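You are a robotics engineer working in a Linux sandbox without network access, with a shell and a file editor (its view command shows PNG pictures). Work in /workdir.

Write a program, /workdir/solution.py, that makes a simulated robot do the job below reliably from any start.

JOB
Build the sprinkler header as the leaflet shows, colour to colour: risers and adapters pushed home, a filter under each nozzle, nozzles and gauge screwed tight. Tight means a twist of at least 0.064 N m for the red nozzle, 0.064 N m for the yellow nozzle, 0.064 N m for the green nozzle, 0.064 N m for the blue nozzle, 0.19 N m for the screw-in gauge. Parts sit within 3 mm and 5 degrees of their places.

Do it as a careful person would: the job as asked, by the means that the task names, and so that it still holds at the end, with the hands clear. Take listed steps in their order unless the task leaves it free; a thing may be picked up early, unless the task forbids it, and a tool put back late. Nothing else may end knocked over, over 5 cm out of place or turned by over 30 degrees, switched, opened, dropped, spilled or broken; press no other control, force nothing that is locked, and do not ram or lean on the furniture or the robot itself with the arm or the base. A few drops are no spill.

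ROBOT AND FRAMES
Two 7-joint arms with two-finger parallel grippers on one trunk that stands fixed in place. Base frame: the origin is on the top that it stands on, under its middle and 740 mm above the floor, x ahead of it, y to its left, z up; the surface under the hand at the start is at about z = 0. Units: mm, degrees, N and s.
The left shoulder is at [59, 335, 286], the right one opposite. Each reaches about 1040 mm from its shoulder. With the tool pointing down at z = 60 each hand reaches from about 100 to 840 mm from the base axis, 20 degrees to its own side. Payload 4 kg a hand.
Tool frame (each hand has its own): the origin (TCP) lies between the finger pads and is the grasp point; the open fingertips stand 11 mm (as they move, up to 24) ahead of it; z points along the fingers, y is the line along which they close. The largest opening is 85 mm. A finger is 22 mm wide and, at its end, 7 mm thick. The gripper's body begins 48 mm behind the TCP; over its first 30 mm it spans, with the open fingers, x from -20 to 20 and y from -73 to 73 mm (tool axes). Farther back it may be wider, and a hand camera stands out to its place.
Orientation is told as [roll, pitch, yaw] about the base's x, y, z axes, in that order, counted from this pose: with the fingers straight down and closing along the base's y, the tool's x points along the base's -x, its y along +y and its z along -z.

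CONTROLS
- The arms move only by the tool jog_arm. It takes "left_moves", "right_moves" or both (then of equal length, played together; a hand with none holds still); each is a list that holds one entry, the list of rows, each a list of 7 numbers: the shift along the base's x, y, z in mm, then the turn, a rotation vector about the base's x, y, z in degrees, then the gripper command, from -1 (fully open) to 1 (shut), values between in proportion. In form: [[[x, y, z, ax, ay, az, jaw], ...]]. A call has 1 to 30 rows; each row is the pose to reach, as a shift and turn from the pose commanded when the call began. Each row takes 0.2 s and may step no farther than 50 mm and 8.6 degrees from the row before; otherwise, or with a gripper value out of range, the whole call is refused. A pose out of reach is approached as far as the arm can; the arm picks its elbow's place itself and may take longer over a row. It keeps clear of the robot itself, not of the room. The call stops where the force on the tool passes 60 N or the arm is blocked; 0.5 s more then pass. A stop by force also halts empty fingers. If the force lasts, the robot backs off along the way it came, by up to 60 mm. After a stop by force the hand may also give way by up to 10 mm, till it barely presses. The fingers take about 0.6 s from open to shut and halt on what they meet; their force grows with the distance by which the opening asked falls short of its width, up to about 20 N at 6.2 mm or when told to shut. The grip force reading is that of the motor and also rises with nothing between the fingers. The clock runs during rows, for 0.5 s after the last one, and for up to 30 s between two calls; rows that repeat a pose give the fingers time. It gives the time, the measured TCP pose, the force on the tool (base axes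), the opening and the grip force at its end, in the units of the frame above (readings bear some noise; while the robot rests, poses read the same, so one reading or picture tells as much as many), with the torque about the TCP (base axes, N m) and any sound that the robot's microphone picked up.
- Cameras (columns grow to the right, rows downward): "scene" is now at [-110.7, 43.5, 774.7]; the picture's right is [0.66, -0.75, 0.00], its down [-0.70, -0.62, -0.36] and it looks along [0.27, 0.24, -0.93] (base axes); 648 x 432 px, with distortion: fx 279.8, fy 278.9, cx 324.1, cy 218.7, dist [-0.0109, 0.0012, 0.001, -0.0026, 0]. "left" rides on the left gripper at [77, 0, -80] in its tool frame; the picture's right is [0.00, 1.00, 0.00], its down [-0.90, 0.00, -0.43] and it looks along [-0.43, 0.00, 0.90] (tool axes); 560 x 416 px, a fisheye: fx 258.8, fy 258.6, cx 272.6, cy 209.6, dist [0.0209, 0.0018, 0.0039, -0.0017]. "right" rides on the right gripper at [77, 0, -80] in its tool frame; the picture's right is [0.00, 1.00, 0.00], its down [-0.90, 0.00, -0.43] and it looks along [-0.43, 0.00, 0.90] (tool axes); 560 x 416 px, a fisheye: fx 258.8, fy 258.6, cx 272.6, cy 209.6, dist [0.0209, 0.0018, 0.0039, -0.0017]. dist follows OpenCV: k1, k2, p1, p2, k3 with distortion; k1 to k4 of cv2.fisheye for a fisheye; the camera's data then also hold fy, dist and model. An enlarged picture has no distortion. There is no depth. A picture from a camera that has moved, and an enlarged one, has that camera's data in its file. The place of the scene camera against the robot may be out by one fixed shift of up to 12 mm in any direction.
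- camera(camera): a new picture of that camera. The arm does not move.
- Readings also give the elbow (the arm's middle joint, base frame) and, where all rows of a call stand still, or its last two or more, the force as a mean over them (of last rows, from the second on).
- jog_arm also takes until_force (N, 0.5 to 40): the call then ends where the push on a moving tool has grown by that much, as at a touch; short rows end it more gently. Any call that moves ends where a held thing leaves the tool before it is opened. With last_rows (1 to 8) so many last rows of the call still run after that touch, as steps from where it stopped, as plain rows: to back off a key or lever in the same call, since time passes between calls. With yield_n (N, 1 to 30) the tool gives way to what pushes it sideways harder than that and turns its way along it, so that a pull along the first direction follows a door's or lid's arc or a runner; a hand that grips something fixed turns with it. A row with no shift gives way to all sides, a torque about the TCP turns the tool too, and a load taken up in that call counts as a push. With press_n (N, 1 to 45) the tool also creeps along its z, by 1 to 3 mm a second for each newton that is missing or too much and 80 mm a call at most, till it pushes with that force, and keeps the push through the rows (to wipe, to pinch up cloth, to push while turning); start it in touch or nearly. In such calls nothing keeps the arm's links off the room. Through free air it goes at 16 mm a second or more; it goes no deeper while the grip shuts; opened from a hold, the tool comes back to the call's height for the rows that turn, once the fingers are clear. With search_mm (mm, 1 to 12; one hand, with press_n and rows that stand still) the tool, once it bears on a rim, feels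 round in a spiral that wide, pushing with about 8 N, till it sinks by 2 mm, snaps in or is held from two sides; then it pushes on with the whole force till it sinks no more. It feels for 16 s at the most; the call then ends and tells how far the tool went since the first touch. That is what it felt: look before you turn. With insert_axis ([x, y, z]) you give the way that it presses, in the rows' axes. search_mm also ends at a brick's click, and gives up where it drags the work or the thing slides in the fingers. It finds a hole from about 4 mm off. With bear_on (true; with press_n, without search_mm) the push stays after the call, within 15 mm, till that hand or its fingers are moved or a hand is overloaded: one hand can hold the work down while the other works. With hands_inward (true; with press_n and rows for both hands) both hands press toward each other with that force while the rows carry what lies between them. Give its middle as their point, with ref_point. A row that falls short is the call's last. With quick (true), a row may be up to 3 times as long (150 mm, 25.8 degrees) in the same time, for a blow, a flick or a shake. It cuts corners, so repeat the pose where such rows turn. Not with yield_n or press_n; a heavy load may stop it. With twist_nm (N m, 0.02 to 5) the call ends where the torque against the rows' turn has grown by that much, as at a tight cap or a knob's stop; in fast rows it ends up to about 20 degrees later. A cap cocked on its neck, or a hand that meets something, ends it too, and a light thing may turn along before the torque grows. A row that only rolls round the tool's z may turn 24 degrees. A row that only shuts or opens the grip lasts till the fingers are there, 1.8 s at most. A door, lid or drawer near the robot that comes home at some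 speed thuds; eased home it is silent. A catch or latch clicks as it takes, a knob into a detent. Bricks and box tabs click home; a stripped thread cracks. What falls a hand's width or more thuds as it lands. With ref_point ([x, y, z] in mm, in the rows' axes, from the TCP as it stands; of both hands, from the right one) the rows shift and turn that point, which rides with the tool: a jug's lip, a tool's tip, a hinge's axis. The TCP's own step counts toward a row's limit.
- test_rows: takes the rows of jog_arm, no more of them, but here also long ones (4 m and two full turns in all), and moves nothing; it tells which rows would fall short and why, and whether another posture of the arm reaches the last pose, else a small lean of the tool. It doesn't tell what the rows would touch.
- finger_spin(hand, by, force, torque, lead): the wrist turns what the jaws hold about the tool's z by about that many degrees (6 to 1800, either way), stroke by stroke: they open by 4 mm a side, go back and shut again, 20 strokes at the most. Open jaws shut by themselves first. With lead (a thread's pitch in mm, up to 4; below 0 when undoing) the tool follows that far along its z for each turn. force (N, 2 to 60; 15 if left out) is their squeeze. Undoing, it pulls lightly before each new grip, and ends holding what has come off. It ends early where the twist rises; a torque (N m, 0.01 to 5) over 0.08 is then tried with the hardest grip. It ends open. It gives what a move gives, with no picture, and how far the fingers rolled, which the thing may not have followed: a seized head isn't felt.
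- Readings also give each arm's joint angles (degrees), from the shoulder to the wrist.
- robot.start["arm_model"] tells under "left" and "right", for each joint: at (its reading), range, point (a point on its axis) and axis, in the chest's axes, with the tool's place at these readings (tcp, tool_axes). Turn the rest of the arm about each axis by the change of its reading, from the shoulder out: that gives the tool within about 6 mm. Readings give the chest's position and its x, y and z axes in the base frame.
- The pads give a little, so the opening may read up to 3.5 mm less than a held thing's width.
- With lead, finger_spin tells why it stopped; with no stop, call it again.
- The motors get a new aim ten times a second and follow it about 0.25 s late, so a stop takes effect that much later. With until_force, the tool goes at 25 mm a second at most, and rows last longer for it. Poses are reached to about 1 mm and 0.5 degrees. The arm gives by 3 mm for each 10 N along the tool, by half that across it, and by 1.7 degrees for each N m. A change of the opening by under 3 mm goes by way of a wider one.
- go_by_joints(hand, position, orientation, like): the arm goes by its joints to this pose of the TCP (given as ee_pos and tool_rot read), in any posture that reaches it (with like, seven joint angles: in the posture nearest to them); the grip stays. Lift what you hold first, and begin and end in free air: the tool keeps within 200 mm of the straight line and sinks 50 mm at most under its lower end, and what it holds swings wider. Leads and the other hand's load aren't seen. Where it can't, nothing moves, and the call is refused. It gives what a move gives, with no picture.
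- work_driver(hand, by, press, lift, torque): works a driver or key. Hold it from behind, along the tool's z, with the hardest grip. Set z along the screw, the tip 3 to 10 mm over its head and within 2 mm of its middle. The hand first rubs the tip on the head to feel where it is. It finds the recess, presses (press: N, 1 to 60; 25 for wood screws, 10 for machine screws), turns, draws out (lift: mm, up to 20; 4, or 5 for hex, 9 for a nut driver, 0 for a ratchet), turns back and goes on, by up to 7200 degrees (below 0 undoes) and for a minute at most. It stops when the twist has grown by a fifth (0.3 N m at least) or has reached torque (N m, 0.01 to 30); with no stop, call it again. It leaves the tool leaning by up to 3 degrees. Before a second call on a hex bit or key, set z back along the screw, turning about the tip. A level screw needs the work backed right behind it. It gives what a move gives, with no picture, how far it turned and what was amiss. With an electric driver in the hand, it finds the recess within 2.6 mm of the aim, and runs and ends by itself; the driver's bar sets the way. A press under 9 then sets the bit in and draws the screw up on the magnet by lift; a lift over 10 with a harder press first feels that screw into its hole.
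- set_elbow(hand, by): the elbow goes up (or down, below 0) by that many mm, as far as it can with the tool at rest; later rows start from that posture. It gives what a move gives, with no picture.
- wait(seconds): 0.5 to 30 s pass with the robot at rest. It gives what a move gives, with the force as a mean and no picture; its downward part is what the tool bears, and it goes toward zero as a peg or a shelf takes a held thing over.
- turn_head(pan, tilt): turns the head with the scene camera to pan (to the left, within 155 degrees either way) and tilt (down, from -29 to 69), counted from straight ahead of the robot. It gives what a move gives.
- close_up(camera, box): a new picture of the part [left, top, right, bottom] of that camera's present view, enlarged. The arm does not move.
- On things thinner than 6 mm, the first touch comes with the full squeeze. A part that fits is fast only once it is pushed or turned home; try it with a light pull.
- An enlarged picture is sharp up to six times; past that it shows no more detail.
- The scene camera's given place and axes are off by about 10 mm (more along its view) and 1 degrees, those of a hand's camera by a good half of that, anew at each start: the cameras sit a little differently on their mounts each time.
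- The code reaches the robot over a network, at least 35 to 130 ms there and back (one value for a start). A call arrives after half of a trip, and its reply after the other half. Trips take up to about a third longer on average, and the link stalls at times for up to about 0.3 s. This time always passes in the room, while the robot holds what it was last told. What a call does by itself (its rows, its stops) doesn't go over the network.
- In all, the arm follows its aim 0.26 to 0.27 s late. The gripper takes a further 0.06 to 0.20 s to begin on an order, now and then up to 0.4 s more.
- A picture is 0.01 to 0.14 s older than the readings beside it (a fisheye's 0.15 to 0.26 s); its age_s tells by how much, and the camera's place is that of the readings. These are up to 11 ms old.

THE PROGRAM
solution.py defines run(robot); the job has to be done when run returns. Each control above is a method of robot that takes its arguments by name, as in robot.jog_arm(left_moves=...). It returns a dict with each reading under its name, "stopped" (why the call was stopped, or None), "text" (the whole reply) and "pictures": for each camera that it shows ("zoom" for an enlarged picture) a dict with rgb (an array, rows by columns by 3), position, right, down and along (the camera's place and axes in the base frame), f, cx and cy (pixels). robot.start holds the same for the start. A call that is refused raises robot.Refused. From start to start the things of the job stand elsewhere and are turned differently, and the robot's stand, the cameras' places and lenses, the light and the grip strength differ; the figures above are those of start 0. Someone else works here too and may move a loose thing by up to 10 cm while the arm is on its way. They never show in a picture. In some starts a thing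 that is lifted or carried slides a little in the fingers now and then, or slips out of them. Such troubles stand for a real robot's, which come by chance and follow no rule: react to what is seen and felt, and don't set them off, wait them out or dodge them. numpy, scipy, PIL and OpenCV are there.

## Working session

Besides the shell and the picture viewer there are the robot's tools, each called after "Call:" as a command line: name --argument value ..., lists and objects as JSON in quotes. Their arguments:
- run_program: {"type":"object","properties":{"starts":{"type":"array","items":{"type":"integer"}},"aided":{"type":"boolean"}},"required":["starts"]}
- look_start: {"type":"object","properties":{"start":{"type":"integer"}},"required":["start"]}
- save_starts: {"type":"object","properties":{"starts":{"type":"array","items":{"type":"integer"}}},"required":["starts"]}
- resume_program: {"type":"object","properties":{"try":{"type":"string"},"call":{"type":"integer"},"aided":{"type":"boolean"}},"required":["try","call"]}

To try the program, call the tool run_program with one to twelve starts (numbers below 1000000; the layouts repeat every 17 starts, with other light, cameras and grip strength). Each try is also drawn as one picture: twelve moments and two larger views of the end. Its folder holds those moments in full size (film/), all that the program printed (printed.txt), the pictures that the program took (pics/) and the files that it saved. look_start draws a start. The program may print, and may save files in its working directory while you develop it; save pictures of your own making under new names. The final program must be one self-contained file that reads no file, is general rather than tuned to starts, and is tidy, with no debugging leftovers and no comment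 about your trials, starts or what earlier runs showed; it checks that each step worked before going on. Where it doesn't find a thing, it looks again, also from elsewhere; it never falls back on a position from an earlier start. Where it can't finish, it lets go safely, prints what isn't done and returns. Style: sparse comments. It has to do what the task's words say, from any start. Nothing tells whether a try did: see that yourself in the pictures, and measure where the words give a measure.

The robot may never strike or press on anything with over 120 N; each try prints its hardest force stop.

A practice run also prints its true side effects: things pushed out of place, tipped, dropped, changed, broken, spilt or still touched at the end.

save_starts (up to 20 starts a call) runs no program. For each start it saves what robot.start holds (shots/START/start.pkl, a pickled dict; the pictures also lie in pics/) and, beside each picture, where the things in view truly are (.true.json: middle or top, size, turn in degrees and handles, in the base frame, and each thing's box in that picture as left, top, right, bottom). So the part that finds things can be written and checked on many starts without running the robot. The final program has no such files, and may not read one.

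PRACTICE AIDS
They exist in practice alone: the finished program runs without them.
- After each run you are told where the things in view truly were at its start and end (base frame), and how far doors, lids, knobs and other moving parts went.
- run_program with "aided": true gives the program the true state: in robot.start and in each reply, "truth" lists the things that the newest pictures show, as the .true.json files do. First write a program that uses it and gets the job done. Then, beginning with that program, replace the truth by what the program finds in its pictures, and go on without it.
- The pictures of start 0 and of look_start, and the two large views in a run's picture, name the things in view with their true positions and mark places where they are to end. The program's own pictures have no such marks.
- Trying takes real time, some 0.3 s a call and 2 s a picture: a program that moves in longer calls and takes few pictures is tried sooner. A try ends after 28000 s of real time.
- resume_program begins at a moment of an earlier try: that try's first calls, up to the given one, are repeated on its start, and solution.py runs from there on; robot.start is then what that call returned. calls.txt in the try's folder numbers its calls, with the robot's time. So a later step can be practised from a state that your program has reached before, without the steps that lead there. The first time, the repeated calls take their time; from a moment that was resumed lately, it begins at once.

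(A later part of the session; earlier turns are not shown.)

```bash
cd /workdir; cat dev/src/30_arm.py dev/src/40_plan.py
```

```text
# ---------------------------------------------------------------- arms

FLIP = np.diag([-1.0, 1.0, -1.0])
UPPER_ARM, FOREARM, WRIST_TO_TCP, LINK_RADIUS = 420.8, 314.3, 309.5, 48.0
FULL_GAP = 85.0


def tool_axes(yaw, tilt=0.0):
    """Fingers down and closing level; a tilt over zero leans the wrist away from the camera's side."""
    angles = np.stack(np.broadcast_arrays(yaw, tilt), -1)
    return Rotation.from_euler('ZY', angles, degrees=True).as_matrix() @ FLIP


def fingertip(axes):
    """The lowest point of the shut fingers, in the tool frame."""
    return np.array([HALF_PAD * np.sign(-axes[2, 0]) * (abs(axes[2, 0]) > 0.1), 0, FINGERTIP])


def box_points(*ranges):
    grid = np.array(list(itertools.product(
        *(np.linspace(a, b, int(abs(b - a) / 14) + 2) for a, b in ranges))))
    sides = ((grid == grid.min(0)) | (grid == grid.max(0))).sum(1)
    return grid[(sides >= 2) | (grid[:, 2] == grid[:, 2].max())]


@lru_cache(maxsize=64)
def hand_points(gap):
    """Points on the outline of the gripper, its camera and the wrist, in the tool frame."""
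    half = gap / 2
    knuckle = 64 + 9 * gap / FULL_GAP
    finger = [box_points((-11, 11), (half, half + 8), (FINGERTIP, 16)),
              box_points((-11, 11), (half, half + 14), (15, -20))]
    finger += [box_points((-18, 18), (half, np.interp(z, (20, 60), (half + 16, knuckle))), (-z, -z - 1))
               for z in (22, 34, 46)]
    finger = np.vstack(finger)
    wrist = [at_height(r * heading(a), -z) for z, r in [(80, 38), (100, 38), *((z, 47) for z in range(120, 320, 25))]
             for a in range(0, 360, 20)]
    return np.vstack([finger, finger * [1, -1, 1], wrist,
                      box_points((-20, 20), (-knuckle, knuckle), (-56, -90)),
                      box_points((-20, 20), (-40, 40), (-47, -48)),
                      box_points((30, 97), (-22, 22), (-76, -115)),
                      box_points((30, 78), (-46, 46), (-122, -174)),
                      box_points((-30, -53), (-25, 25), (-78, -122))])


class Arm:
    def __init__(self, rig, side):
        self.rig, self.side = rig, side
        self.mirror = np.array([1.0, 1.0 if side == 'left' else -1.0, 1.0])
        self.model = {k: np.array(v) for k, v in rig.robot.start['arm_model'][side].items()}
        self.chest = np.array(rig.state['chest position'])
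        self.shoulder = at_height(self.model['point'][0], 0) + self.chest
        self.aim = self.position, self.axes
        self.opening = FULL_GAP
        self.load = None
        self.fix = np.zeros(6)
        self.rest = None
        self.parked = False
        self.goal, self.shunned = None, []
        self.lens = rig.robot.camera(camera=side)['pictures'][side]
        self.camera_at = (self.lens['position'] - self.position) @ self.axes
        self.camera_axes = self.axes.T @ View(self.lens).axes

    def reading(self, name):
        return np.array(self.rig.state[f'{self.side}_{name}'], float)

    @property
    def position(self):
        return self.reading('ee_pos')

    @property
    def axes(self):
        return Rotation.from_euler('xyz', self.reading('tool_rot'), degrees=True).as_matrix() @ FLIP

    @property
    def joints(self):
        return self.reading('joint angles')

    @property
    def gap(self):
        return float(self.reading('finger_gap'))

    @property
    def foot(self):
        return self.position + self.axes @ self.load.foot

    @property
    def holding(self):
        return self.load is not None and self.load.fits(self.gap)

    def solve(self, position, axes):
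        """Elbow-up joint angles for one pose or many, and by how much they stay within their working range."""
        tool = (axes * self.mirror * self.mirror[:, None]).reshape(-1, 3, 3)
        w = (position - self.shoulder) * self.mirror - WRIST_TO_TCP * tool[:, :, 2]
        span = np.linalg.norm(w, axis=1)
        bend = np.arccos(np.clip((span ** 2 - UPPER_ARM ** 2 - FOREARM ** 2) / (2 * UPPER_ARM * FOREARM), -1, 1))
        swing = np.arctan2(w[:, 1], w[:, 0])
        lean = np.arccos(w[:, 2] / span) - np.arctan2(FOREARM * np.sin(bend), UPPER_ARM + FOREARM * np.cos(bend))
        forearm = Rotation.from_euler('ZY', np.c_[swing, lean + bend]).as_matrix()
        m = forearm.transpose(0, 2, 1) @ tool
        q = np.degrees(np.c_[-swing, lean, 0 * lean, bend, np.arctan2(m[:, 1, 2], m[:, 0, 2]),
                             np.arccos(np.clip(m[:, 2, 2], -1, 1)), np.arctan2(-m[:, 2, 1], m[:, 2, 0])])
        low, high = self.model['range'].T
        margin = np.minimum(q - low - [30, 3, 0, 14, 35, 127, 9], high - q - [30, 3, 0, 0, 35, 2, 9]).min(1)
        return (q, margin) if np.ndim(axes) == 3 else (q[0], margin[0])

    def ceiling(self, position, axes):
        """How high the tool can go straight up from a pose."""
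        levels = np.arange(position[2], max(position[2], 540) + 1, 5)
        q, _ = self.solve(at_height(position, 0) + np.outer(levels, UP), np.tile(axes, (len(levels), 1, 1)))
        low, high = self.model['range'].T
        beyond = (q[:, 3] < low[3] + 12) | (q[:, 3] > high[3]) | (q[:, 5] > high[5] - 1)
        return levels[np.argmax(np.r_[beyond[1:], True])]

    def forward(self, joints):
        """TCP, tool axes and the places of shoulder, elbow and wrist at these joint angles."""
        m = self.model
        spin, shift, places = np.eye(3), self.chest, []
        for point, step in zip(m['point'], turn(m['axis'] * (joints - m['at'])[:, None])):
            places.append(spin @ point + shift)
            spin, shift = spin @ step, shift + spin @ (point - step @ point)
        return spin @ m['tcp'] + shift, spin @ m['tool_axes'].T, places[1::2]

    def outline(self):
        points = hand_points(self.opening or self.gap)
        return points if self.load is None else np.vstack([points, self.load.outline()])

    def capsules(self, joints=None):
        tcp, axes, (shoulder, elbow, wrist) = self.forward(self.joints if joints is None else joints)
        return [(at_height(self.shoulder, 0), self.shoulder, LINK_RADIUS), (shoulder, elbow, LINK_RADIUS + 4),
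                (elbow, wrist, LINK_RADIUS), (wrist, tcp, LINK_RADIUS),
                (tcp - 130 * axes[:, 2], tcp - 70 * axes[:, 2], 100.0)]

    def jog(self, rows, **options):
        """Runs rows of shift and turn; gives why they ended early, if they did."""
        jaw = 1 - 2 * self.opening / FULL_GAP
        moves = [[[*map(float, row), float(jaw)] for row in rows]]
        reply = self.rig.call('jog_arm', **{f'{self.side}_moves': moves}, **options)
        stop = reply['stopped'] or ('out of reach' if 'out of reach' in reply['text'] else None)
        if stop or 'press_n' in options:
            self.aim = self.position, self.axes
        else:
            self.aim = self.aim[0] + rows[-1][:3], turn(rows[-1][3:]) @ self.aim[1]
        return stop

    def slide(self, position, axes=None, step=30.0, settle=2, **options):
        shift = position - self.aim[0]
        spin = np.zeros(3) if axes is None else Rotation.from_matrix(axes @ self.aim[1].T).as_rotvec(degrees=True)
        count = int(max(min(np.linalg.norm(shift) / step, 27), np.linalg.norm(spin) / 8)) + 1
        parts = [*np.linspace(0, 1, count + 1)[1:], *[1] * settle]
        return self.jog([np.r_[shift, spin] * p for p in parts], **options)

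    def move(self, position, axes=None, **options):
        stop = self.slide(position, axes, **options)
        if stop:
            raise Trouble(f'the {self.side} arm stopped on its way ({stop})')

    def trim(self, position, point=np.zeros(3)):
        """Makes up for the arm's own error, till a point of the tool frame is at the position."""
        for _ in range(3):
            miss = position - self.position - self.axes @ point
            if np.linalg.norm(miss * [1, 1, 0.6]) > 0.45:
                self.move(self.aim[0] + miss, settle=1)

    def press(self, depth, force):
        """Goes straight down till the push has grown by the force; gives whether it has."""
        return bool(self.slide(self.aim[0] - depth * UP, step=2, until_force=force))

    def spin(self, degrees, torque):
        """Gives why the turning ended early, if it did, and how far the fingers rolled."""
        reply = self.rig.call('finger_spin', hand=self.side, by=degrees, force=30, torque=torque,
                              lead=float(np.sign(degrees)) * (LEAD + 0.5))
        self.aim, self.opening = (self.position, self.axes), self.gap
        return reply['stopped'], abs(reply.get('fingers rolled', 0.0))

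    def grip(self, opening):
        self.opening = float(np.clip(opening, 0, FULL_GAP))
        self.jog([np.zeros(6)])

    def swing(self, position, axes):
        angles = Rotation.from_matrix(axes @ FLIP).as_euler('xyz', degrees=True)
        self.parked = False
        try:
            reply = self.rig.call('go_by_joints', hand=self.side, position=position.tolist(),
                                  orientation=angles.tolist(), like=self.solve(position, axes)[0].tolist())
        except self.rig.robot.Refused as refusal:
            raise Trouble(f'the {self.side} arm cannot go there ({refusal})')
        self.aim = self.position, self.axes
        if reply['stopped'] or np.linalg.norm(self.position - position) > 5:
            raise Trouble(f'the {self.side} arm did not arrive ({reply["stopped"]})')

    def view(self, picture):
        return View({**picture, 'position': self.position + self.axes @ self.camera_at}, self.fix)

    def picture(self):
        return self.view(self.rig.robot.camera(camera=self.side)['pictures'][self.side])

    def close_up(self, point, radius):
        right, down, along = (self.axes @ self.camera_axes).T
        whole = self.view({**self.lens, 'right': right, 'down': down, 'along': along})
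        return self.rig.close_up(self.side, whole, point, radius)

    def view_load(self):
        shape = self.load.part.shape
        return self.close_up(self.foot + self.axes @ self.load.axis * shape.length / 2, shape.length / 2 + 20)


class Rig:
    def __init__(self, robot):
        self.robot = robot
        self.state = robot.start
        self.arms = [Arm(self, side) for side in ('left', 'right')]
        self.pan = self.state['head pan, tilt'][0]

    @property
    def mast(self):
        ahead = heading(self.pan)
        return [(0 * UP, 10 * UP, 50.0), (80 * UP, 80 * UP + 55 * ahead, 36.0), (80 * UP, 780 * UP - 60 * ahead, 45.0)]

    def turn_head(self, pan):
        self.pan = float(pan)
        self.call('turn_head', pan=self.pan, tilt=60)

    def call(self, control, **arguments):
        self.state = getattr(self.robot, control)(**arguments)
        return self.state

    def heard(self, sound):
        return sound in str(self.state.get('heard'))

    def other(self, arm):
        return self.arms[arm is self.arms[0]]

    def scene(self):
        return View(self.robot.camera(camera='scene')['pictures']['scene'])

    def close_up(self, camera, whole, point, radius):
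        """An enlarged picture of the ball round the point; `whole` is the camera's present view."""
        half = int(np.clip(whole.focal[0] * radius / np.linalg.norm(point - whole.eye), 47, 150))
        corner = np.clip(whole.project(point) - half, 0, whole.size - 2 * half).astype(int)
        zoom = self.robot.close_up(camera=camera, box=[*corner.tolist(), *(corner + 2 * half).tolist()])
        return View(zoom['pictures']['zoom'], whole.fix, whole)


# ---------------------------------------------------------------- planning

def columns(rows):
    return [np.array(column) for column in zip(*rows)]


class Blocks:
    """Things on the bench, each as (end, end, radius, top), within bounds that tell the room left at points."""

    def __init__(self, blocks, bounds):
        a, b, radius, self.tops = columns(blocks)
        self.outlines, self.bounds = (a[:, :2], b[:, :2], radius), bounds
        self.least = np.minimum(a, b)[:, :2] - radius[:, None]
        self.most = np.maximum(a, b)[:, :2] + radius[:, None]

    def gap(self, points, headroom=0.0, enough=25.0):
        """The least sideways room of the points, if it is less than enough."""
        room = min(enough, self.bounds(points))
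        for tier in (self.tops < 55, self.tops >= 55):
            low = points[points[:, 2] < self.tops[tier].max(initial=0) + headroom]
            if len(low):
                near = tier & ((self.least < low[:, :2].max(0) + room) & (self.most > low[:, :2].min(0) - room)).all(1)
                if near.any():
                    gaps = capsule_gaps(low[:, :2], *(values[near] for values in self.outlines))
                    room = gaps[low[:, 2:] < self.tops[near] + headroom].min(initial=room)
        return room

    def hide(self, eye, point, margin=0.0):
        line = np.linspace(point, eye, 70)
        return (capsule_gaps(line[:, :2], *self.outlines)[line[:, 2:] < self.tops + margin] < margin).any()


class Space:
    """What one arm must keep clear of: the blocks and the robot, whose other arm is at rest.

    Plans keep a `reserve`, so that they still hold when things turn out a little differently.
    """

    def __init__(self, arm, blocks, reserve=2.0):
        other = arm.rig.other(arm)
        self.arm, self.blocks, self.reserve = arm, blocks, reserve
        self.robot = arm.rig.mast + other.capsules(other.rest)
        self.shoulder = (other.shoulder - 60 * UP, other.shoulder, 75.0)

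    def bench_room(self, position, axes, points, headroom, floor):
        cloud = position + points @ axes.T
        return self.blocks.gap(cloud, headroom) if cloud[:, 2].min() > floor else -100.0

    def robot_room(self, joints, position, axes, points):
        """The room of hand and links to the robot itself, and of the links to all else."""
        own = self.arm.capsules(joints)
        links = np.vstack([np.linspace(a, b, 12) for a, b, _ in own[1:3]])
        return min(capsule_gaps(position + points[::3] @ axes.T, *columns([*self.robot, self.shoulder, *own[:2]])).min(),
                   self.blocks.gap(links - LINK_RADIUS * UP, 10.0, 150.0) - 20,
                   capsule_gaps(links, *columns(self.robot)).min() - LINK_RADIUS)

    def strain(self, joints, since):
        """A cost for long ways, for awkward postures and for those that have led to trouble."""
        over = np.maximum(np.abs(joints[:, 3:] - [90, 0, 65, 0]) - [45, 70, 40, 120], 0)
        cost = 0.1 * np.abs(joints - since).max(1) + over @ [0.6, 0.3, 0.5, 0.1]
        return cost + sum(40 * (np.abs(joints - shunned).max(1) < 25) for shunned in self.arm.shunned)

    def best_pose(self, poses, points, extra=0.0, least=0.5, enough=12.0, floor=1.0, since=None, rise=0.0, limit=np.inf):
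        """The cheapest (cost, position, axes, joints) of the poses, given as positions and axes; or None."""
        positions, axes = poses
        joints, margin = self.arm.solve(positions, axes)
        raised, raised_margin = self.arm.solve(positions + rise * UP, axes)
        costs = extra + self.strain(joints, self.arm.joints if since is None else since)
        best = None
        for i in sorted(np.flatnonzero(np.minimum(margin, raised_margin) > self.reserve), key=lambda i: costs[i]):
            if costs[i] > limit:
                break
            bench = self.bench_room(positions[i], axes[i], points, 2.0, floor + self.reserve / 2)
            cost = costs[i] + 4 * max(enough - bench, 0)
            if bench < least + self.reserve or cost > limit:
                continue
            robot = self.robot_room(joints[i], positions[i], axes[i], points)
            if rise and 0 < robot < 35 + rise:
                robot = min(robot, self.robot_room(raised[i], positions[i] + rise * UP, axes[i], points))
            cost += max(35 - robot, 0)
            if robot > 6 + 2 * self.reserve and cost < limit:
                limit, best = cost, (cost, positions[i], axes[i], joints[i])
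        return best

    def clear(self, first, last, lift, points, escape):
        """Whether a swing of the joints keeps clear; it begins by `lift` off the place that `first` gives.

        To `escape` from a tight spot it is enough that the room does not shrink.
        """
        rooms, least = [], 12
        for t in np.linspace(0, 1, int(np.abs(last - first).max() / 5) + 3):
            joints = first + t * (last - first)
            position, axes, _ = self.arm.forward(joints)
            position += (1 - t) * lift
            bench = self.bench_room(position, axes, points, 18.0, 62.0)
            if escape and t == 0:
                least = min(least, bench - 5)
            if bench < least:
                return False
            rooms.append(self.robot_room(joints, position, axes, points))
        return min(rooms) > min(15, rooms[0] - 2, rooms[-1] - 2)

    def route(self, start, goal, points):
        """The lowest two places, over the start and the goal, between which a swing of the joints is clear."""
        (a, a_axes, a_joints), (b, b_axes) = start, goal
        a_top, b_top = self.arm.ceiling(a, a_axes), self.arm.ceiling(b, b_axes)
        for level in np.arange(min(a[2], b[2]), max(a_top, b_top) + 20, 20):
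            ends = at_height(a, np.clip(level, a[2], a_top)), at_height(b, np.clip(level, b[2], b_top))
            (first, margin), (last, _) = self.arm.solve(ends[0], a_axes), self.arm.solve(ends[1], b_axes)
            lift = np.zeros(3)
            if level <= a[2] or margin < 0 or abs(a_joints[2]) > 30:
                first, lift = a_joints, ends[0] - a
            if self.clear(first, last, lift, points, escape=ends[0][2] > 440):
                return ends

    def ways(self, position, axes):
        """Routes to the pose, as lists of (ends, axes): straight on, or by way of a pose in front of the shoulder."""
        arm, points = self.arm, self.arm.outline()
        here, vias = (*arm.aim, arm.joints), []
        yield [(self.route(here, (position, axes), points), axes)]
        for bearing, out, roll in itertools.product(range(-50, 51, 25), (300, 430), range(-120, 121, 60)):
            via = at_height(arm.shoulder + out * heading(bearing), 400), tool_axes(180 + bearing + roll)
            vias.append((*via, arm.solve(*via)[0]))
        vias.sort(key=lambda via: np.linalg.norm(via[2] - here[2]) + np.linalg.norm(via[2] - arm.goal))
        for via in vias[::2]:
            first = self.route(here, via[:2], points)
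            yield [(first, via[1]), (first and self.route(via, (position, axes), points), axes)]

    def travel(self, position, axes):
        """Up, over and down to the pose."""
        arm = self.arm
        arm.goal = arm.solve(position, axes)[0]
        legs = next((legs for legs in self.ways(position, axes) if all(ends for ends, _ in legs)), None)
        if not legs:
            raise Trouble(f'no clear way for the {arm.side} arm')
        for (first, last), leg_axes in legs:
            if abs(first[2] - arm.aim[0][2]) > 1:
                arm.move(first, settle=0)
            arm.swing(last, leg_axes)
        if last[2] > position[2] + 1:
            arm.move(position, axes)

    def viewpoint(self, point, distance, yaws, screen=None):
        """A pose from which the hand's camera looks steeply down on the point, past the blocks of the screen; or None."""
        arm, poses = self.arm, []
        sight = arm.camera_axes @ unit(np.array([0, -0.1, 1]))
        for yaw, tilt, farther in itertools.product(yaws, (-20, -10, 0, 15, 30, 45, 60), (0, 40, 80)):
            axes = tool_axes(yaw, tilt)
            eye = point - (distance + farther) * axes @ sight
            hidden = sum(screen.hide(eye, point, margin) for margin in (0, 4, 10)) if screen else 0
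            poses.append((0.4 * abs(tilt - 5) + 0.2 * farther + 40 * hidden, eye - axes @ arm.camera_at, axes))
        extra, *poses = columns(poses)
        return self.best_pose(poses, arm.outline(), extra, least=18, enough=20)
```

```bash
cd /workdir; cat dev/src/45_bench.py; cat dev/tail.py dev/drops.py dev/build.sh
```

```text
# ---------------------------------------------------------------- the bench

STEPS = [('gauge', None, 0)] + [(name, None if name == 'filter' else colour, i + 1)
                                for name in ('riser', 'adapter', 'filter', 'nozzle') for i, colour in enumerate(ORDER)]
# what is kept free for the job to the right: from where it begins, seen from the manifold; half width and height
NEIGHBOURS = ((-60, -510, 40, 50), (40, -590, 60, 130))


def seat_heights():
    heights, tops = {}, 5 * [OUTLET_TOP]
    for name, colour, outlet in STEPS:
        heights[name, outlet] = tops[outlet] - KINDS[name].overlap
        tops[outlet] = heights[name, outlet] + shape_of(name, colour).length
    return heights, tops


SEAT_HEIGHTS, FULL_HEIGHTS = seat_heights()


class Bench:
    """What is known of the manifold, the parts and the things round them."""

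    def __init__(self, middle, bearing):
        self.middle, self.bearing = middle, bearing
        self.loose = [Part(name, colour) for name, colour, _ in STEPS]
        self.stacks = [[] for _ in range(5)]
        self.racks = []
        self.strips = np.arange(-700.0, 701, 50)
        self.depths = np.full(len(self.strips), 110.0)

    @property
    def tops(self):
        return [stack[-1].top[2] if stack else OUTLET_TOP for stack in self.stacks]

    def mouth(self, outlet):
        """The shape and the foot of what the next part goes on."""
        if self.stacks[outlet]:
            return self.stacks[outlet][-1].crown, self.stacks[outlet][-1].foot
        return SOCKET if outlet else PORT, outlets(self.middle, self.bearing)[outlet]

    def seat(self, name, outlet):
        return at_height(outlets(self.middle, self.bearing)[outlet], SEAT_HEIGHTS[name, outlet])

    def loose_part(self, name, colour):
        return next(part for part in self.loose if (part.name, part.colour) == (name, colour))

    def mount(self, part, outlet):
        part.foot, part.axis, part.lost = self.seat(part.name, outlet) + part.kind.thread * UP, UP, False
        self.stacks[outlet].append(part)

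    def lose(self, part):
        part.lost, part.home, part.tight, part.turned = True, False, False, 0.0
        self.loose.insert(0, part)

    def bounds(self, points):
        """The room left to the leaflets, which lean back, and to the walls."""
        x, y, z = (points - self.middle).T
        depth = np.where(z < 310, np.interp(y, self.strips, self.depths) + 0.35 * z, 440)
        return min((depth - x).min(), 685 - y.max())

    def blocks(self, but=None, finished=False, loose=True, blind=False):
        """All in the way but for one part or outlet; `blind` allows for tall parts anywhere."""
        along = heading(self.bearing)
        blocks = [(self.middle - 182 * along, self.middle + 214 * along, 17, 48)]
        blocks += [(self.middle + [x, y, 0], self.middle + [x, -900, 0], *size) for x, y, *size in NEIGHBOURS]
        for i, (place, top) in enumerate(zip(outlets(self.middle, self.bearing), FULL_HEIGHTS if finished else self.tops)):
            if i != but:
                blocks.append((place, place, 22 if i == 0 and top > OUTLET_TOP else 14, top))
        if loose:
            blocks += self.racks + [block for part in self.loose if part is not but and not part.lost for block in part.blocks()]
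        if blind:
            blocks.append((self.middle, self.middle, 2000, 135))
        return Blocks(blocks, self.bounds)

    def free_spots(self, part, room):
        """Places in front of the manifold to put the part on: first those near it that have this much room."""
        blocks, chosen = self.blocks(but=part), []
        spots = [self.middle + [x, y, 0] for x in range(-230, -60, 20) for y in range(-420, 461, 20)]
        rooms = [blocks.gap(spot[None], enough=room) for spot in spots]
        costs = [np.linalg.norm(spot - part.foot) + 8 * max(room - each, 0) for spot, each in zip(spots, rooms)]
        for i in np.argsort(costs):
            if rooms[i] > 0.6 * room and all(np.linalg.norm(spots[i] - other) > 0.6 * room for other in chosen):
                chosen.append(spots[i])
        return chosen

    def stands_for(self, part):
        return [(spot, UP) for spot in self.free_spots(part, 70)]

    def beds_for(self, part):
        spots = self.free_spots(part, max(100, part.shape.length))
        return [part.laid(spot, bearing) for spot in spots for bearing in range(0, 360, 30)]

    def measure_depths(self, views):
        """How far the bare bench reaches behind the manifold, strip by strip."""
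        xs = np.arange(100.0, 260, 5)
        y, x = np.meshgrid((self.strips[:, None] + np.arange(-20, 21, 10)).ravel(), xs, indexing='ij')
        points = self.middle + np.dstack([x, y, 0 * x])
        bare = np.max([lookup(view.paints['bench'], view.project(points)) * view.shows(points) for view in views], 0)
        bare = bare.reshape(len(self.strips), -1, len(xs)).mean(1)
        self.depths = cv2.erode(np.maximum(xs[np.cumsum(bare - 0.4, 1).argmax(1)] - 5, 100), np.ones((3, 1))).ravel()

    def open_to(self, view, blocks):
        """A test of whether a point is over the bench and in sight past the blocks."""
        return lambda point: (point[0] > self.middle[0] - 345 and abs(point[1] - self.middle[1]) < 620
                              and self.bounds(point[None]) > -25 and not blocks.hide(view.eye, point))

    def notice(self, views):
        """Brings the places of the standing loose parts up to date with what the views show."""
        fixtures, sightings = self.blocks(loose=False), []
        for kind, view in itertools.product({str(part): part for part in self.loose}.values(), views):
            sightings += [(found, str(kind), np.linalg.norm(view.eye - found.foot))
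                          for found in kind.spot(view, self.open_to(view, fixtures)) if found.score > kind.kind.sure]
        pending, taken = [part for part in self.loose if part.lost or not part.tilt], []
        for found, kind, distance in sorted(sightings, key=lambda item: item[2] / 500 - item[0].score):
            def apart(point):
                return np.linalg.norm((found.foot - point)[:2])

            alike = [part for part in pending if str(part) == kind]
            if not alike or any(apart(foot) < 18 for foot in taken):
                continue
            part = min(alike, key=lambda part: 20 if part.lost else apart(part.foot))
            if part.lost or apart(part.foot) > 10:
                known = [other for other in self.loose if not other.lost and (other is part or apart(other.middle) < 18)]
                if not all(self.gone(other, views) for other in known):
                    continue
                part.seen_from = np.inf
            if distance < part.seen_from:
                self.put(part, found.foot, found.axis, distance)
            taken.append(found.foot)
            pending.remove(part)

    def gone(self, part, views):
        others = self.blocks(but=part)
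        scores = [match(view, part.shape, part.foot, 4, part.axis).score
                  for view in views if view.shows(part.middle, 30) and not others.hide(view.eye, part.middle)]
        return bool(scores) and max(scores) < 0.5 * part.kind.sure

    def put(self, part, foot, axis, seen_from=200.0):
        part.foot, part.axis, part.seen_from, part.lost = foot, axis, seen_from, False
        if not part.tilt and 5 < foot[2] < RACK_TOP - 5 and all(np.linalg.norm(foot - rack[0]) > 15 for rack in self.racks):
            self.racks.append((foot, foot, {'filter': 32, 'riser': 42, 'gauge': 50}[part.name], RACK_TOP))


# ---- dev logging
import resource, pickle, time, sys, traceback
np.set_printoptions(precision=1, suppress=True, linewidth=250)
_log = open('log.txt', 'w'); _shots = []; _J = {}
def say(*a): print(*a, file=_log, flush=True)
def _f(x):
    if isinstance(x, Match): return f'M({x.foot} ax{np.round(x.axis,2).tolist()} e{x.edge:.2f} p{x.paint:.2f} r{x.ring:.2f} s{x.score:.2f})'
    if isinstance(x, Plan): return f'Plan({x.cost:.0f} {x.arm.side} {x.hold.part} lean{x.hold.lean:.0f}{"E" * int(x.hold.endwise)} sp{x.spare:.0f} f{x.hold.foot} at{x.position} to{x.target[0]} ax{np.round(x.target[1], 2).tolist()})'
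    if isinstance(x, Arm): return x.side
    if isinstance(x, Hold): return f'Hold({x.foot} lean{x.lean:.1f})'
    if isinstance(x, (list, tuple)): return '[' + ' '.join(map(_f, x[:5])) + ']' if len(x) < 6 else f'<{len(x)}>'
    if isinstance(x, View): return 'V'
    if isinstance(x, np.ndarray) and x.ndim > 1: return 'R'
    if isinstance(x, float): return f'{x:.2f}'
    return str(x)
def _wrap(cls, name, enter=True):
    if not hasattr(cls, name): return
    fn = getattr(cls, name)
    def w(self, *a, **k):
        if enter: say(f'> {name}', *map(_f, a), f'cpu{time.process_time():.0f} rss{resource.getrusage(0).ru_maxrss // 1024}')
        try: r = fn(self, *a, **k)
        except Trouble as e: say(f'! {name}: {e}'); raise
        if r is not None: say(f'< {name}', _f(r))
        return r
    setattr(cls, name, w)
for _n in 'survey search pick check_hold hover lower set_down fit tighten screw step park tamp seen_on recover nudge straighten prepare locate abandon'.split(): _wrap(Job, _n)
for _n in 'shove_needed find_manifold'.split(): _wrap(Job, _n, False)
_match = match
def match(view, *a, **k):
    m = _match(view, *a, **k)
    if sys._getframe(1).f_code.co_name not in ('spot', '<listcomp>', 'calibrate', 'gone', 'seen', 'refine'): say('   match', _f(m))
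    return m
for _n in ('follow',): _wrap(Hold, _n, False)
_wrap(Part, 'suspects', False)
def _from(cls, name, callers):
    fn = getattr(cls, name)
    def w(self, *a, **k):
        r = fn(self, *a, **k)
        if sys._getframe(1).f_code.co_name in callers: say('   match', name, _f(r))
        return r
    setattr(cls, name, w)
_from(Part, 'refine', ('locate',)); _from(Part, 'identify', ('find', 'locate'))
_seen = Hold.seen
def _s(self, *a):
    r = _seen(self, *a)
    if sys._getframe(1).f_code.co_name == 'pick': say('   seen', _f(self), '->', _f(r))
    return r
Hold.seen = _s
_put = Bench.put
def _pt(self, part, foot, axis, *a):
    if part.lost or np.linalg.norm(foot - part.foot) > 4: say('   put', part, foot, np.round(axis, 2).tolist(), '' if part.lost else f'from {part.foot}')
    return _put(self, part, foot, axis, *a)
Bench.put = _pt
_cu = Rig.close_up
def _close_up(self, camera, whole, point, radius):
    v = _cu(self, camera, whole, point, radius)
    arm = [a for a in self.arms if a.side == camera]
    _shots.append(dict(n=self.robot.n, caller=sys._getframe(2).f_code.co_name, pic={k: x for k, x in self.robot.last['pictures']['zoom'].items() if k != 'rgb'}, mount=whole.mount, fix=whole.fix, point=point,
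                       pose=arm and (arm[0].position, arm[0].axes), hold=arm and arm[0].load and (arm[0].load.foot, arm[0].load.axis), part=_J.get('part'), truth=self.robot.last.get('truth')))
    return v
Rig.close_up = _close_up
_pick = Job.pick
def _p(self, plan): _J['part'] = (plan.hold.part.name, plan.hold.part.colour); return _pick(self, plan)
Job.pick = _p
_search = Job.search
def _se(self, part): _J['part'] = (part.name, part.colour); return _search(self, part)
Job.search = _se
class _Robot:
    def __init__(s, r): s.r = r; s.start = r.start; s.Refused = r.Refused; s.n = 0; s.side = 'left'
    def __getattr__(s, name):
        def call(**k):
            s.n += 1
            try: r = s.last = getattr(s.r, name)(**k)
            except s.Refused as e: say(f'  {s.n} {name} REFUSED {e}'); raise
            if name == 'turn_head': say(f'  {s.n} turn_head', k, r.get('stopped')); return r
            if name in ('camera', 'close_up'):
                t = ''
                if r.get('truth') and _J.get('part'):
                    nm, col = _J['part']
                    T = r['truth']; T = T['things'] if isinstance(T, dict) else T
                    t = [{k: v for k, v in x.items() if k in ('centre', 'tilt', 'turn', 'yaw')}.values() for x in T if nm in x['name'] and (not col or col in x['name'])]
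                say(f'  {s.n} {name} {k["camera"]}', [list(v) for v in t] or ''); return r
            for w in ('heard', 'fingers rolled'):
                if w + ':' in r['text'] and w not in r: say('NOKEY', w, list(r))
            h = s.side = k.get('hand') or ('left' if 'left_moves' in k else 'right' if 'right_moves' in k else s.side)
            rows = k.get(h + '_moves'); o = {a: b for a, b in k.items() if 'moves' not in a and a not in ('hand', 'like', 'position', 'orientation')}
            extra = [l for l in r['text'].split('\n') if any(w in l for w in ('heard', 'rolled', 'went since', 'reach', 'left the', 'slid'))]
            say(f'  {s.n} t{r["time"]:.0f} {h[0]} {name[:4]}', np.array(rows[0][-1]) if rows else '', o or '', '->', np.array(r[h + '_ee_pos']), np.array(r[h + '_tool_rot']).round(), 'F', np.array(r[h + '_ft_force']), 'gap', r[h + '_finger_gap'],
                'q', np.array(r[h + '_joint angles']).round().astype(int) if name != 'jog_arm' else '', (r['stopped'] or '')[:110], extra or '')
            return r
        return call
_run = run
def run(robot):
    try: _run(_Robot(robot))
    except Exception: say(traceback.format_exc()); print(traceback.format_exc()[-600:])
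    pickle.dump(_shots, open('shots.pkl', 'wb'))


# ---- dev: forced drops, no screwing
_rng = {}
_hover = Job.hover
def _hv(self, arm, target, entry=0.0, outlet=None):
    rng = _rng.setdefault('r', np.random.default_rng(int(abs(self.rig.robot.start['head pan, tilt'][0]) * 10) + SALT))
    part = arm.load.part
    if outlet is not None and not getattr(part, 'dropped', 0):
        part.dropped = 1
        if rng.random() < (0.8 if part.name == 'gauge' else 0.42):
            mode = rng.random()
            if mode < 0.45:
                arm.move(arm.aim[0] + rng.uniform(20, 130) * UP)
            else:
                spot = at_height(part.foot + rng.uniform(0.15, 0.9) * (target[0] - part.foot) + rng.normal(0, 12, 3), 0)
                spot[2] = max(self.bench.tops) + rng.uniform(25, 70)
                pose = self.place_pose(arm, arm.load, (spot, UP), self.bench.blocks())
                if pose: self.go(arm, *pose[1:3], self.bench.blocks())
            say('#### DROP', part, arm.foot)
            arm.opening = arm.gap + 30
            arm.jog([np.r_[rng.normal(0, 3, 3), 0, 0, 0]] * 3)
            arm.grip(0)
            raise Trouble('forced drop')
    return _hover(self, arm, target, entry, outlet)
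Job.hover = _hv
Job.screw = lambda *a: None
Job.straighten = lambda *a: None
def _ti(self, part, outlet): part.home = True
Job.tighten = _ti
def _build(self):
    bad = []
    if self.persist(self.survey):
        for step in STEPS:
            if not KINDS[step[0]].racked: self.persist(self.clear_way, *step, tries=4)
        for step in STEPS:
            if self.rig.state['time'] > TMAX: break
            if step[2] not in [b[2] for b in bad] and not self.persist(self.step, *step, tries=5):
                bad.append(step); say('#### FAILED', step)
                if not self.persist(self.empty_hands): self.persist(self.abandon)
    self.persist(self.withdraw)
    return bad
Job.build = _build
SALT, TMAX = 0, 2000
#!/bin/bash
# dev/build.sh [extra files...] -> solution.py
cd /workdir; cat dev/src/*.py "$@" > solution.py; python3 -m py_compile solution.py
```

```bash
cd /workdir; sed -n 1,300p dev/src/50_job.py
```

```text
# ---------------------------------------------------------------- the job

# along the manifold, yaw against it, distance
CALIBRATION_VIEWS = ((-70, 0, 170), (0, 0, 290), (-70, 180, 290), (0, 180, 170), (-35, 90, 180), (-70, 130, 280),
                     (0, 50, 180), (-35, 90, 280), (0, 130, 180), (-70, 50, 280))
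HOVER = 45.0
EASY = 90.0


@dataclass
class Plan:
    cost: float
    arm: Arm
    hold: Hold
    spare: float
    position: np.ndarray
    axes: np.ndarray
    target: tuple


class Job:
    def __init__(self, robot):
        self.rig = Rig(robot)
        self.dice = np.random.default_rng(0)
        self.reserve = 2.0
        self.bench = Bench(*self.find_manifold())

    def find_manifold(self):
        score, middle, bearing = find_manifold(self.rig.scene(), (300, 80), (160, 480), range(0, 360, 5))
        if score < 1.7:
            raise Trouble('the manifold is not to be seen')
        return middle, bearing

    def park(self, arm, blocks):
        """Takes the arm up and out to its own side."""
        y = min(self.bench.middle[1] + 530, 700) if arm.side == 'left' else min(self.bench.middle[1] - 450, -520)
        space = Space(arm, blocks)
        poses = [([x, y, 400.0], tool_axes(yaw)) for yaw in range(0, 360, 20) for x in (240, 280, 320)]
        pose = space.best_pose(columns(poses), arm.outline())
        if not pose:
            raise Trouble(f'no place of rest for the {arm.side} arm')
        space.travel(*pose[1:3])
        arm.rest, arm.parked = arm.joints, True

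    def go(self, arm, position, axes, blocks):
        other = self.rig.other(arm)
        if not other.parked:
            self.park(other, blocks)
        Space(arm, blocks).travel(position, axes)

    def look(self, arm, point, distance, blocks, yaws=YAWS[::3], screen=None):
        pose = Space(arm, blocks).viewpoint(point, distance, yaws, screen)
        if pose:
            self.go(arm, *pose[1:3], blocks)
            return arm.picture()

    def calibrate(self, arm, blocks):
        """Finds how the hand's camera sits, from close-ups of the sockets; gives the manifold's place and the views."""
        bench, close_ups, views = self.bench, [], []
        for along, yaw, distance in CALIBRATION_VIEWS:
            point = bench.middle + along * heading(bench.bearing) + OUTLET_TOP * UP
            whole = self.look(arm, point, distance, blocks, bench.bearing + yaw + np.array([0, -20, 20]))
            if not whole:
                continue
            views.append(whole)
            places = outlets(*find_manifold(whole, bench.middle, (50, 50), [bench.bearing])[1:])
            for i, top in enumerate(places + OUTLET_TOP * UP):
                if i and whole.shows(top, 30) and angle_between(whole.eye - top, UP) < 45:
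                    close_ups.append((self.rig.close_up(arm.side, whole, top, 34), i, places[i]))
            result = len(views) >= 5 and calibrate(close_ups, bench.middle, bench.bearing)
            if result:
                arm.fix = result[0]
                return result[1:], views
        raise Trouble(f'the sockets are not clear to the {arm.side} camera')

    def survey(self):
        """Each hand's camera looks over its side of the bench."""
        bench, views, places = self.bench, [], []
        scene_middle, blocks = bench.middle, bench.blocks(blind=True)
        arms = self.rig.arms[::1 if bench.middle[1] > 0 else -1]
        self.park(arms[1], blocks)
        for arm in arms:
            wide = [self.look(arm, bench.middle + arm.mirror * point, 330, blocks) for point in ([-50, 300, 30], [-80, 70, 30])]
            place, near = self.calibrate(arm, blocks)
            places.append(place)
            for view in filter(None, wide + near):
                view.correct(arm.fix)
                views.append(view)
            self.park(arm, blocks)
        bench.middle, bench.bearing = (np.mean(values, 0) for values in zip(*places))
        scene = self.rig.scene()
        scene.correct(np.r_[(bench.middle - scene_middle) @ scene.axes, 0, 0, 0])
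        bench.measure_depths(views + [scene])
        bench.notice(views)

    def search(self, part):
        """Looks all over the bench, starting where the part was last."""
        bench = self.bench
        last = bench.middle if part.foot is None else part.foot
        points = [bench.middle + [x, y, 0] + self.dice.uniform(-30, 30, 3)
                  for x in (-230, -80, 70) for y in range(-450, 451, 150)]
        for point in [last] + sorted(points, key=lambda point: np.linalg.norm(point - last)):
            for arm in sorted(self.rig.arms, key=lambda arm: arm.parked):
                view = self.look(arm, at_height(point, 20), 280, bench.blocks(blind=True))
                if view:
                    if self.find(arm, view, part):
                        return
                    break
        raise Trouble(f'the {part} is nowhere to be seen')

    def find(self, arm, view, part):
        """Takes a closer look at what may be the part in the view; gives whether it was found."""
        bench = self.bench
        bench.notice([view])
        part.lost = True
        others = [other.foot + other.mark * other.axis for other in bench.loose if not other.lost]
        in_sight = bench.open_to(view, bench.blocks(loose=False))

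        def wanted(point):
            return in_sight(point) and all(angle_between(point - view.eye, other - view.eye) > 2.5 for other in others)

        for point in part.suspects(view, wanted)[:3]:
            found = part.identify(arm.close_up(point, part.mark + 20), point)
            if found.score > 0.65:
                bench.put(part, found.foot, found.axis)
                return True
        return False

    def place_pose(self, arm, hold, target, blocks, since=None, reserve=0.0, limit=np.inf, screwing=False, extra=0.0):
        poses = hold.poses(*target)
        extra = extra + tilt_cost(np.degrees(np.arccos(np.clip(-poses[1][:, 2, 2], -1, 1))))
        if screwing:
            joints = arm.solve(*poses)[0]
            extra += 0.3 * np.maximum(np.abs(joints[:, 6] + 60 * arm.mirror[1]) - 70, 0)
            extra += 0.5 * np.maximum(np.abs(joints[:, 3] - 88) - 28, 0)
        return Space(arm, blocks, reserve).best_pose(poses, hand_points(hold.width + SPARE_OPENING), extra,
                                                     since=since, rise=HOVER + 20, limit=limit)

    def plan(self, part, targets, outlet=None, finished=False, limit=np.inf, onward=None):
        """The cheapest way to take the part and give it one of the targets' feet and axes; or None.

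        Earlier targets are preferred, and only those count from which there is a way `onward`.
        """
        @lru_cache(maxsize=None)
        def leads_on(i):
            before, (part.foot, part.axis) = (part.foot, part.axis), targets[i]
            found = not onward or onward()
            part.foot, part.axis = before
            return found

        round_part, round_foot = self.bench.blocks(part, finished), self.bench.blocks(part if outlet is None else outlet)
        best, floor = None, part.ground(part.foot, part.axis) + 1.1
        threaded, dead_ends = bool(part.kind.thread and outlet is not None), set()
        for (cost, hold, spare), arm in itertools.product(grasps(part), self.rig.arms):
            cost += 15 * arm.parked + 20 * (threaded and not hold.centred)
            to_come = 5 + tilt_cost(hold.lean) * (targets[0][1] is UP)
            if cost + to_come >= limit or not hold.serves(targets[0][1]):
                continue
            pick = Space(arm, round_part, self.reserve).best_pose(
                hold.poses(part.foot, part.axis), hand_points(hold.width + spare),
                least=-0.5, floor=floor, rise=70, limit=limit - cost - to_come)
            for i, target in enumerate(targets if pick else ()):
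                spent = cost + pick[0] + 30 * i / len(targets)
                place = spent + to_come < limit and i not in dead_ends and self.place_pose(
                    arm, hold, target, round_foot, pick[3], self.reserve, limit - spent, threaded)
                if place and not leads_on(i):
                    dead_ends.add(i)
                elif place:
                    limit = spent + place[0]
                    best = Plan(limit, arm, hold, spare, *pick[1:3], target)
        return best

    def prepare(self, part, outlet, finished=False):
        """Stands the part up, or aside, till there is a plan for fitting it; gives that plan or None.

        With the other columns taken as `finished`, a part is also moved for the sake of a much easier plan.
        """
        bench = self.bench

        def fitting(limit):
            return self.plan(part, [(bench.seat(part.name, outlet), UP)], outlet, finished, limit)

        def raising():
            return self.plan(part, [(at_height(part.middle, 0), UP)], limit=EASY + 80)

        for _ in range(6):
            if part.lost:
                self.search(part)
            self.swing_mast(part)
            direct, plan = not part.tilt and fitting(np.inf), None
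            for ease in (EASY, EASY + 50, np.inf):
                if not plan and direct and (direct.cost < ease + 20 or not finished):
                    return direct
                plan = plan or self.plan(part, bench.stands_for(part), onward=lambda: fitting(ease))
            if part.tilt and (not plan or plan.cost > EASY + 130):
                plan = self.plan(part, bench.beds_for(part), limit=plan.cost - 60 if plan else np.inf, onward=raising) or plan
            if plan:
                self.pick(plan)
                self.set_down(plan.arm, plan.target)
            elif not (part.tilt and self.nudge(part)):
                return None

    def swing_mast(self, part):
        """The bracket at the mast's foot turns with the head; it is swung away from a part beside it."""
        bearing = bearing_of(part.middle)
        if np.hypot(*part.middle[:2]) < 140 and abs(bearing - self.rig.pan) < 55:
            self.withdraw()
            self.rig.turn_head(bearing - np.copysign(75, bearing))

    def shove_needed(self, part, way):
        """How far a fallen part is free to go this way, but no farther than it takes to grip it; and whether that does."""
        blocks, foot, free, enough = self.bench.blocks(part), part.foot, 0, False
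        line = np.linspace(part.foot, part.top, 8) * [1, 1, 0]
        least = min(blocks.gap(line), part.shape.radius) - 1
        for distance in (15, 28, 42, 56, 70, 90):
            if enough or blocks.gap(line + distance * way) < least:
                break
            free, part.foot = distance, foot + (distance - 6) * way
            enough = self.plan(part, [(part.foot, part.axis)])
        part.foot = foot
        return free, bool(enough)

    def nudge(self, part):
        """Rolls or drags a fallen part out of a tight spot, under the shut fingertips; gives whether it could try."""
        blocks, options = self.bench.blocks(part), []
        low, high, radius, _ = max(part.shape.bands, key=lambda band: band[2])
        for quarter in range(4):
            bearing, rolls = bearing_of(part.axis) + 90 * quarter, quarter % 2
            way = heading(bearing)
            distance, enough = self.shove_needed(part, way)
            cost = 2 * distance * (1 + rolls) if enough else 500 + self.dice.uniform(0, 200)
            for length, tilt, arm in itertools.product((distance, 15) if distance else (), TILTS[2:-2], self.rig.arms):
                drag = way * (min(2 * length, 1.7 * radius + 16 * (not tilt)) if rolls else length)
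                touch = part.foot + part.axis * (low + high) / 2 + radius * (UP - 0.4 * rolls * bool(tilt) * way)
                axes = tool_axes(bearing + np.array([0, 180]) if rolls else YAWS[::3], tilt)
                positions = [touch - each @ fingertip(each) - 8 * rolls * (not tilt) * way for each in axes]
                for position, each in zip(positions, axes):
                    ends = [Space(arm, blocks, 0.0).best_pose((end[None], each[None]), hand_points(0), rise=70)
                            for end in (position, position + drag)]
                    if all(ends):
                        strain = max(end[0] for end in ends) + 0.3 * abs(tilt) + 2 * (distance - length)
                        options.append((cost + strain, arm, position, each, drag))
        if not options:
            return False
        _, arm, position, axes, drag = min(options, key=lambda option: option[0])
        arm.grip(0)
        self.go(arm, at_height(position, 100), axes, self.bench.blocks())
        part.lost = True
        arm.move(position + 8 * UP, step=10, until_force=5)
        arm.trim(position + 8 * UP)
        if arm.press(12, 1.5):
            arm.jog([np.r_[drag, 0, 0, 0] * min(p, 1) for p in np.arange(0, 1.2, 0.05)], press_n=3, insert_axis=[0, 0, -1])
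        arm.move(at_height(arm.aim[0], 100), step=10)
        return True

    def locate(self, arm, part):
        """Measures the part's place from where the hand is."""
        foot = part.foot
        self.bench.notice([arm.picture()])
        if np.linalg.norm(part.foot - foot) > 15:
            raise Trouble(f'the {part} has been moved')
        view = arm.close_up(part.middle if part.tilt else part.top - 12 * UP, 45 + 0.2 * part.tilt)
        found = part.refine(view, part.foot, part.axis, 10)
        if not part.tilt and part.kind.sure / 2 < found.score < 1.2 * part.kind.sure:
            found = best_match([found, part.identify(view, found.foot + part.mark * UP)])
        if found.score < 0.7 * part.kind.sure or angle_between(found.axis, part.axis) > 30:
            part.lost = True
            raise Trouble(f'the {part} is not as it was')
        self.bench.put(part, found.foot, found.axis, 120)

    def pick(self, plan):
        bench, arm, hold, part = self.bench, plan.arm, plan.hold, plan.hold.part
        bearing, others = bearing_of(part.axis), bench.blocks(part)
        lowest = (plan.position + hand_points(40) @ plan.axes.T)[:, 2].min()
        rise = (max(66, *(block[3] + 20 for block in part.blocks())) - lowest) * UP
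        eye = plan.position + rise + plan.axes @ arm.camera_at
        mark = part.foot + part.mark * part.axis
        arm.grip(hold.width + plan.spare)
        aside = others.hide(eye, mark, 3) and self.look(arm, mark, 170, bench.blocks(), screen=others)
        if aside:
            self.locate(arm, part)
        self.go(arm, plan.position + rise, plan.axes, bench.blocks())
        if not aside:
            self.locate(arm, part)
        axes = turn((bearing_of(part.axis) - bearing) * (0 < part.tilt < 180) * UP) @ plan.axes
        position = part.foot + hold.along * part.axis - axes @ hold.pinch
        if bench.blocks(part).gap(position + arm.outline() @ axes.T, 1) < -0.5:
            raise Trouble(f'something is in the way beside the {part}')
        arm.move(position + rise, axes, settle=1)
        arm.trim(position + rise)
        if not arm.slide(arm.aim[0] - rise + 3 * UP, step=5, until_force=8):
            arm.trim(position)
            arm.grip(0)
        if arm.opening or not hold.fits(arm.gap):
            part.lost = True
            raise Trouble(f'the fingers missed the {part}')
        bench.loose.remove(part)
        arm.load = hold
        if not hold.endwise:
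            hold = arm.load = replace(hold, foot=(part.foot - arm.position) @ arm.axes * [1, 0, 1],
```

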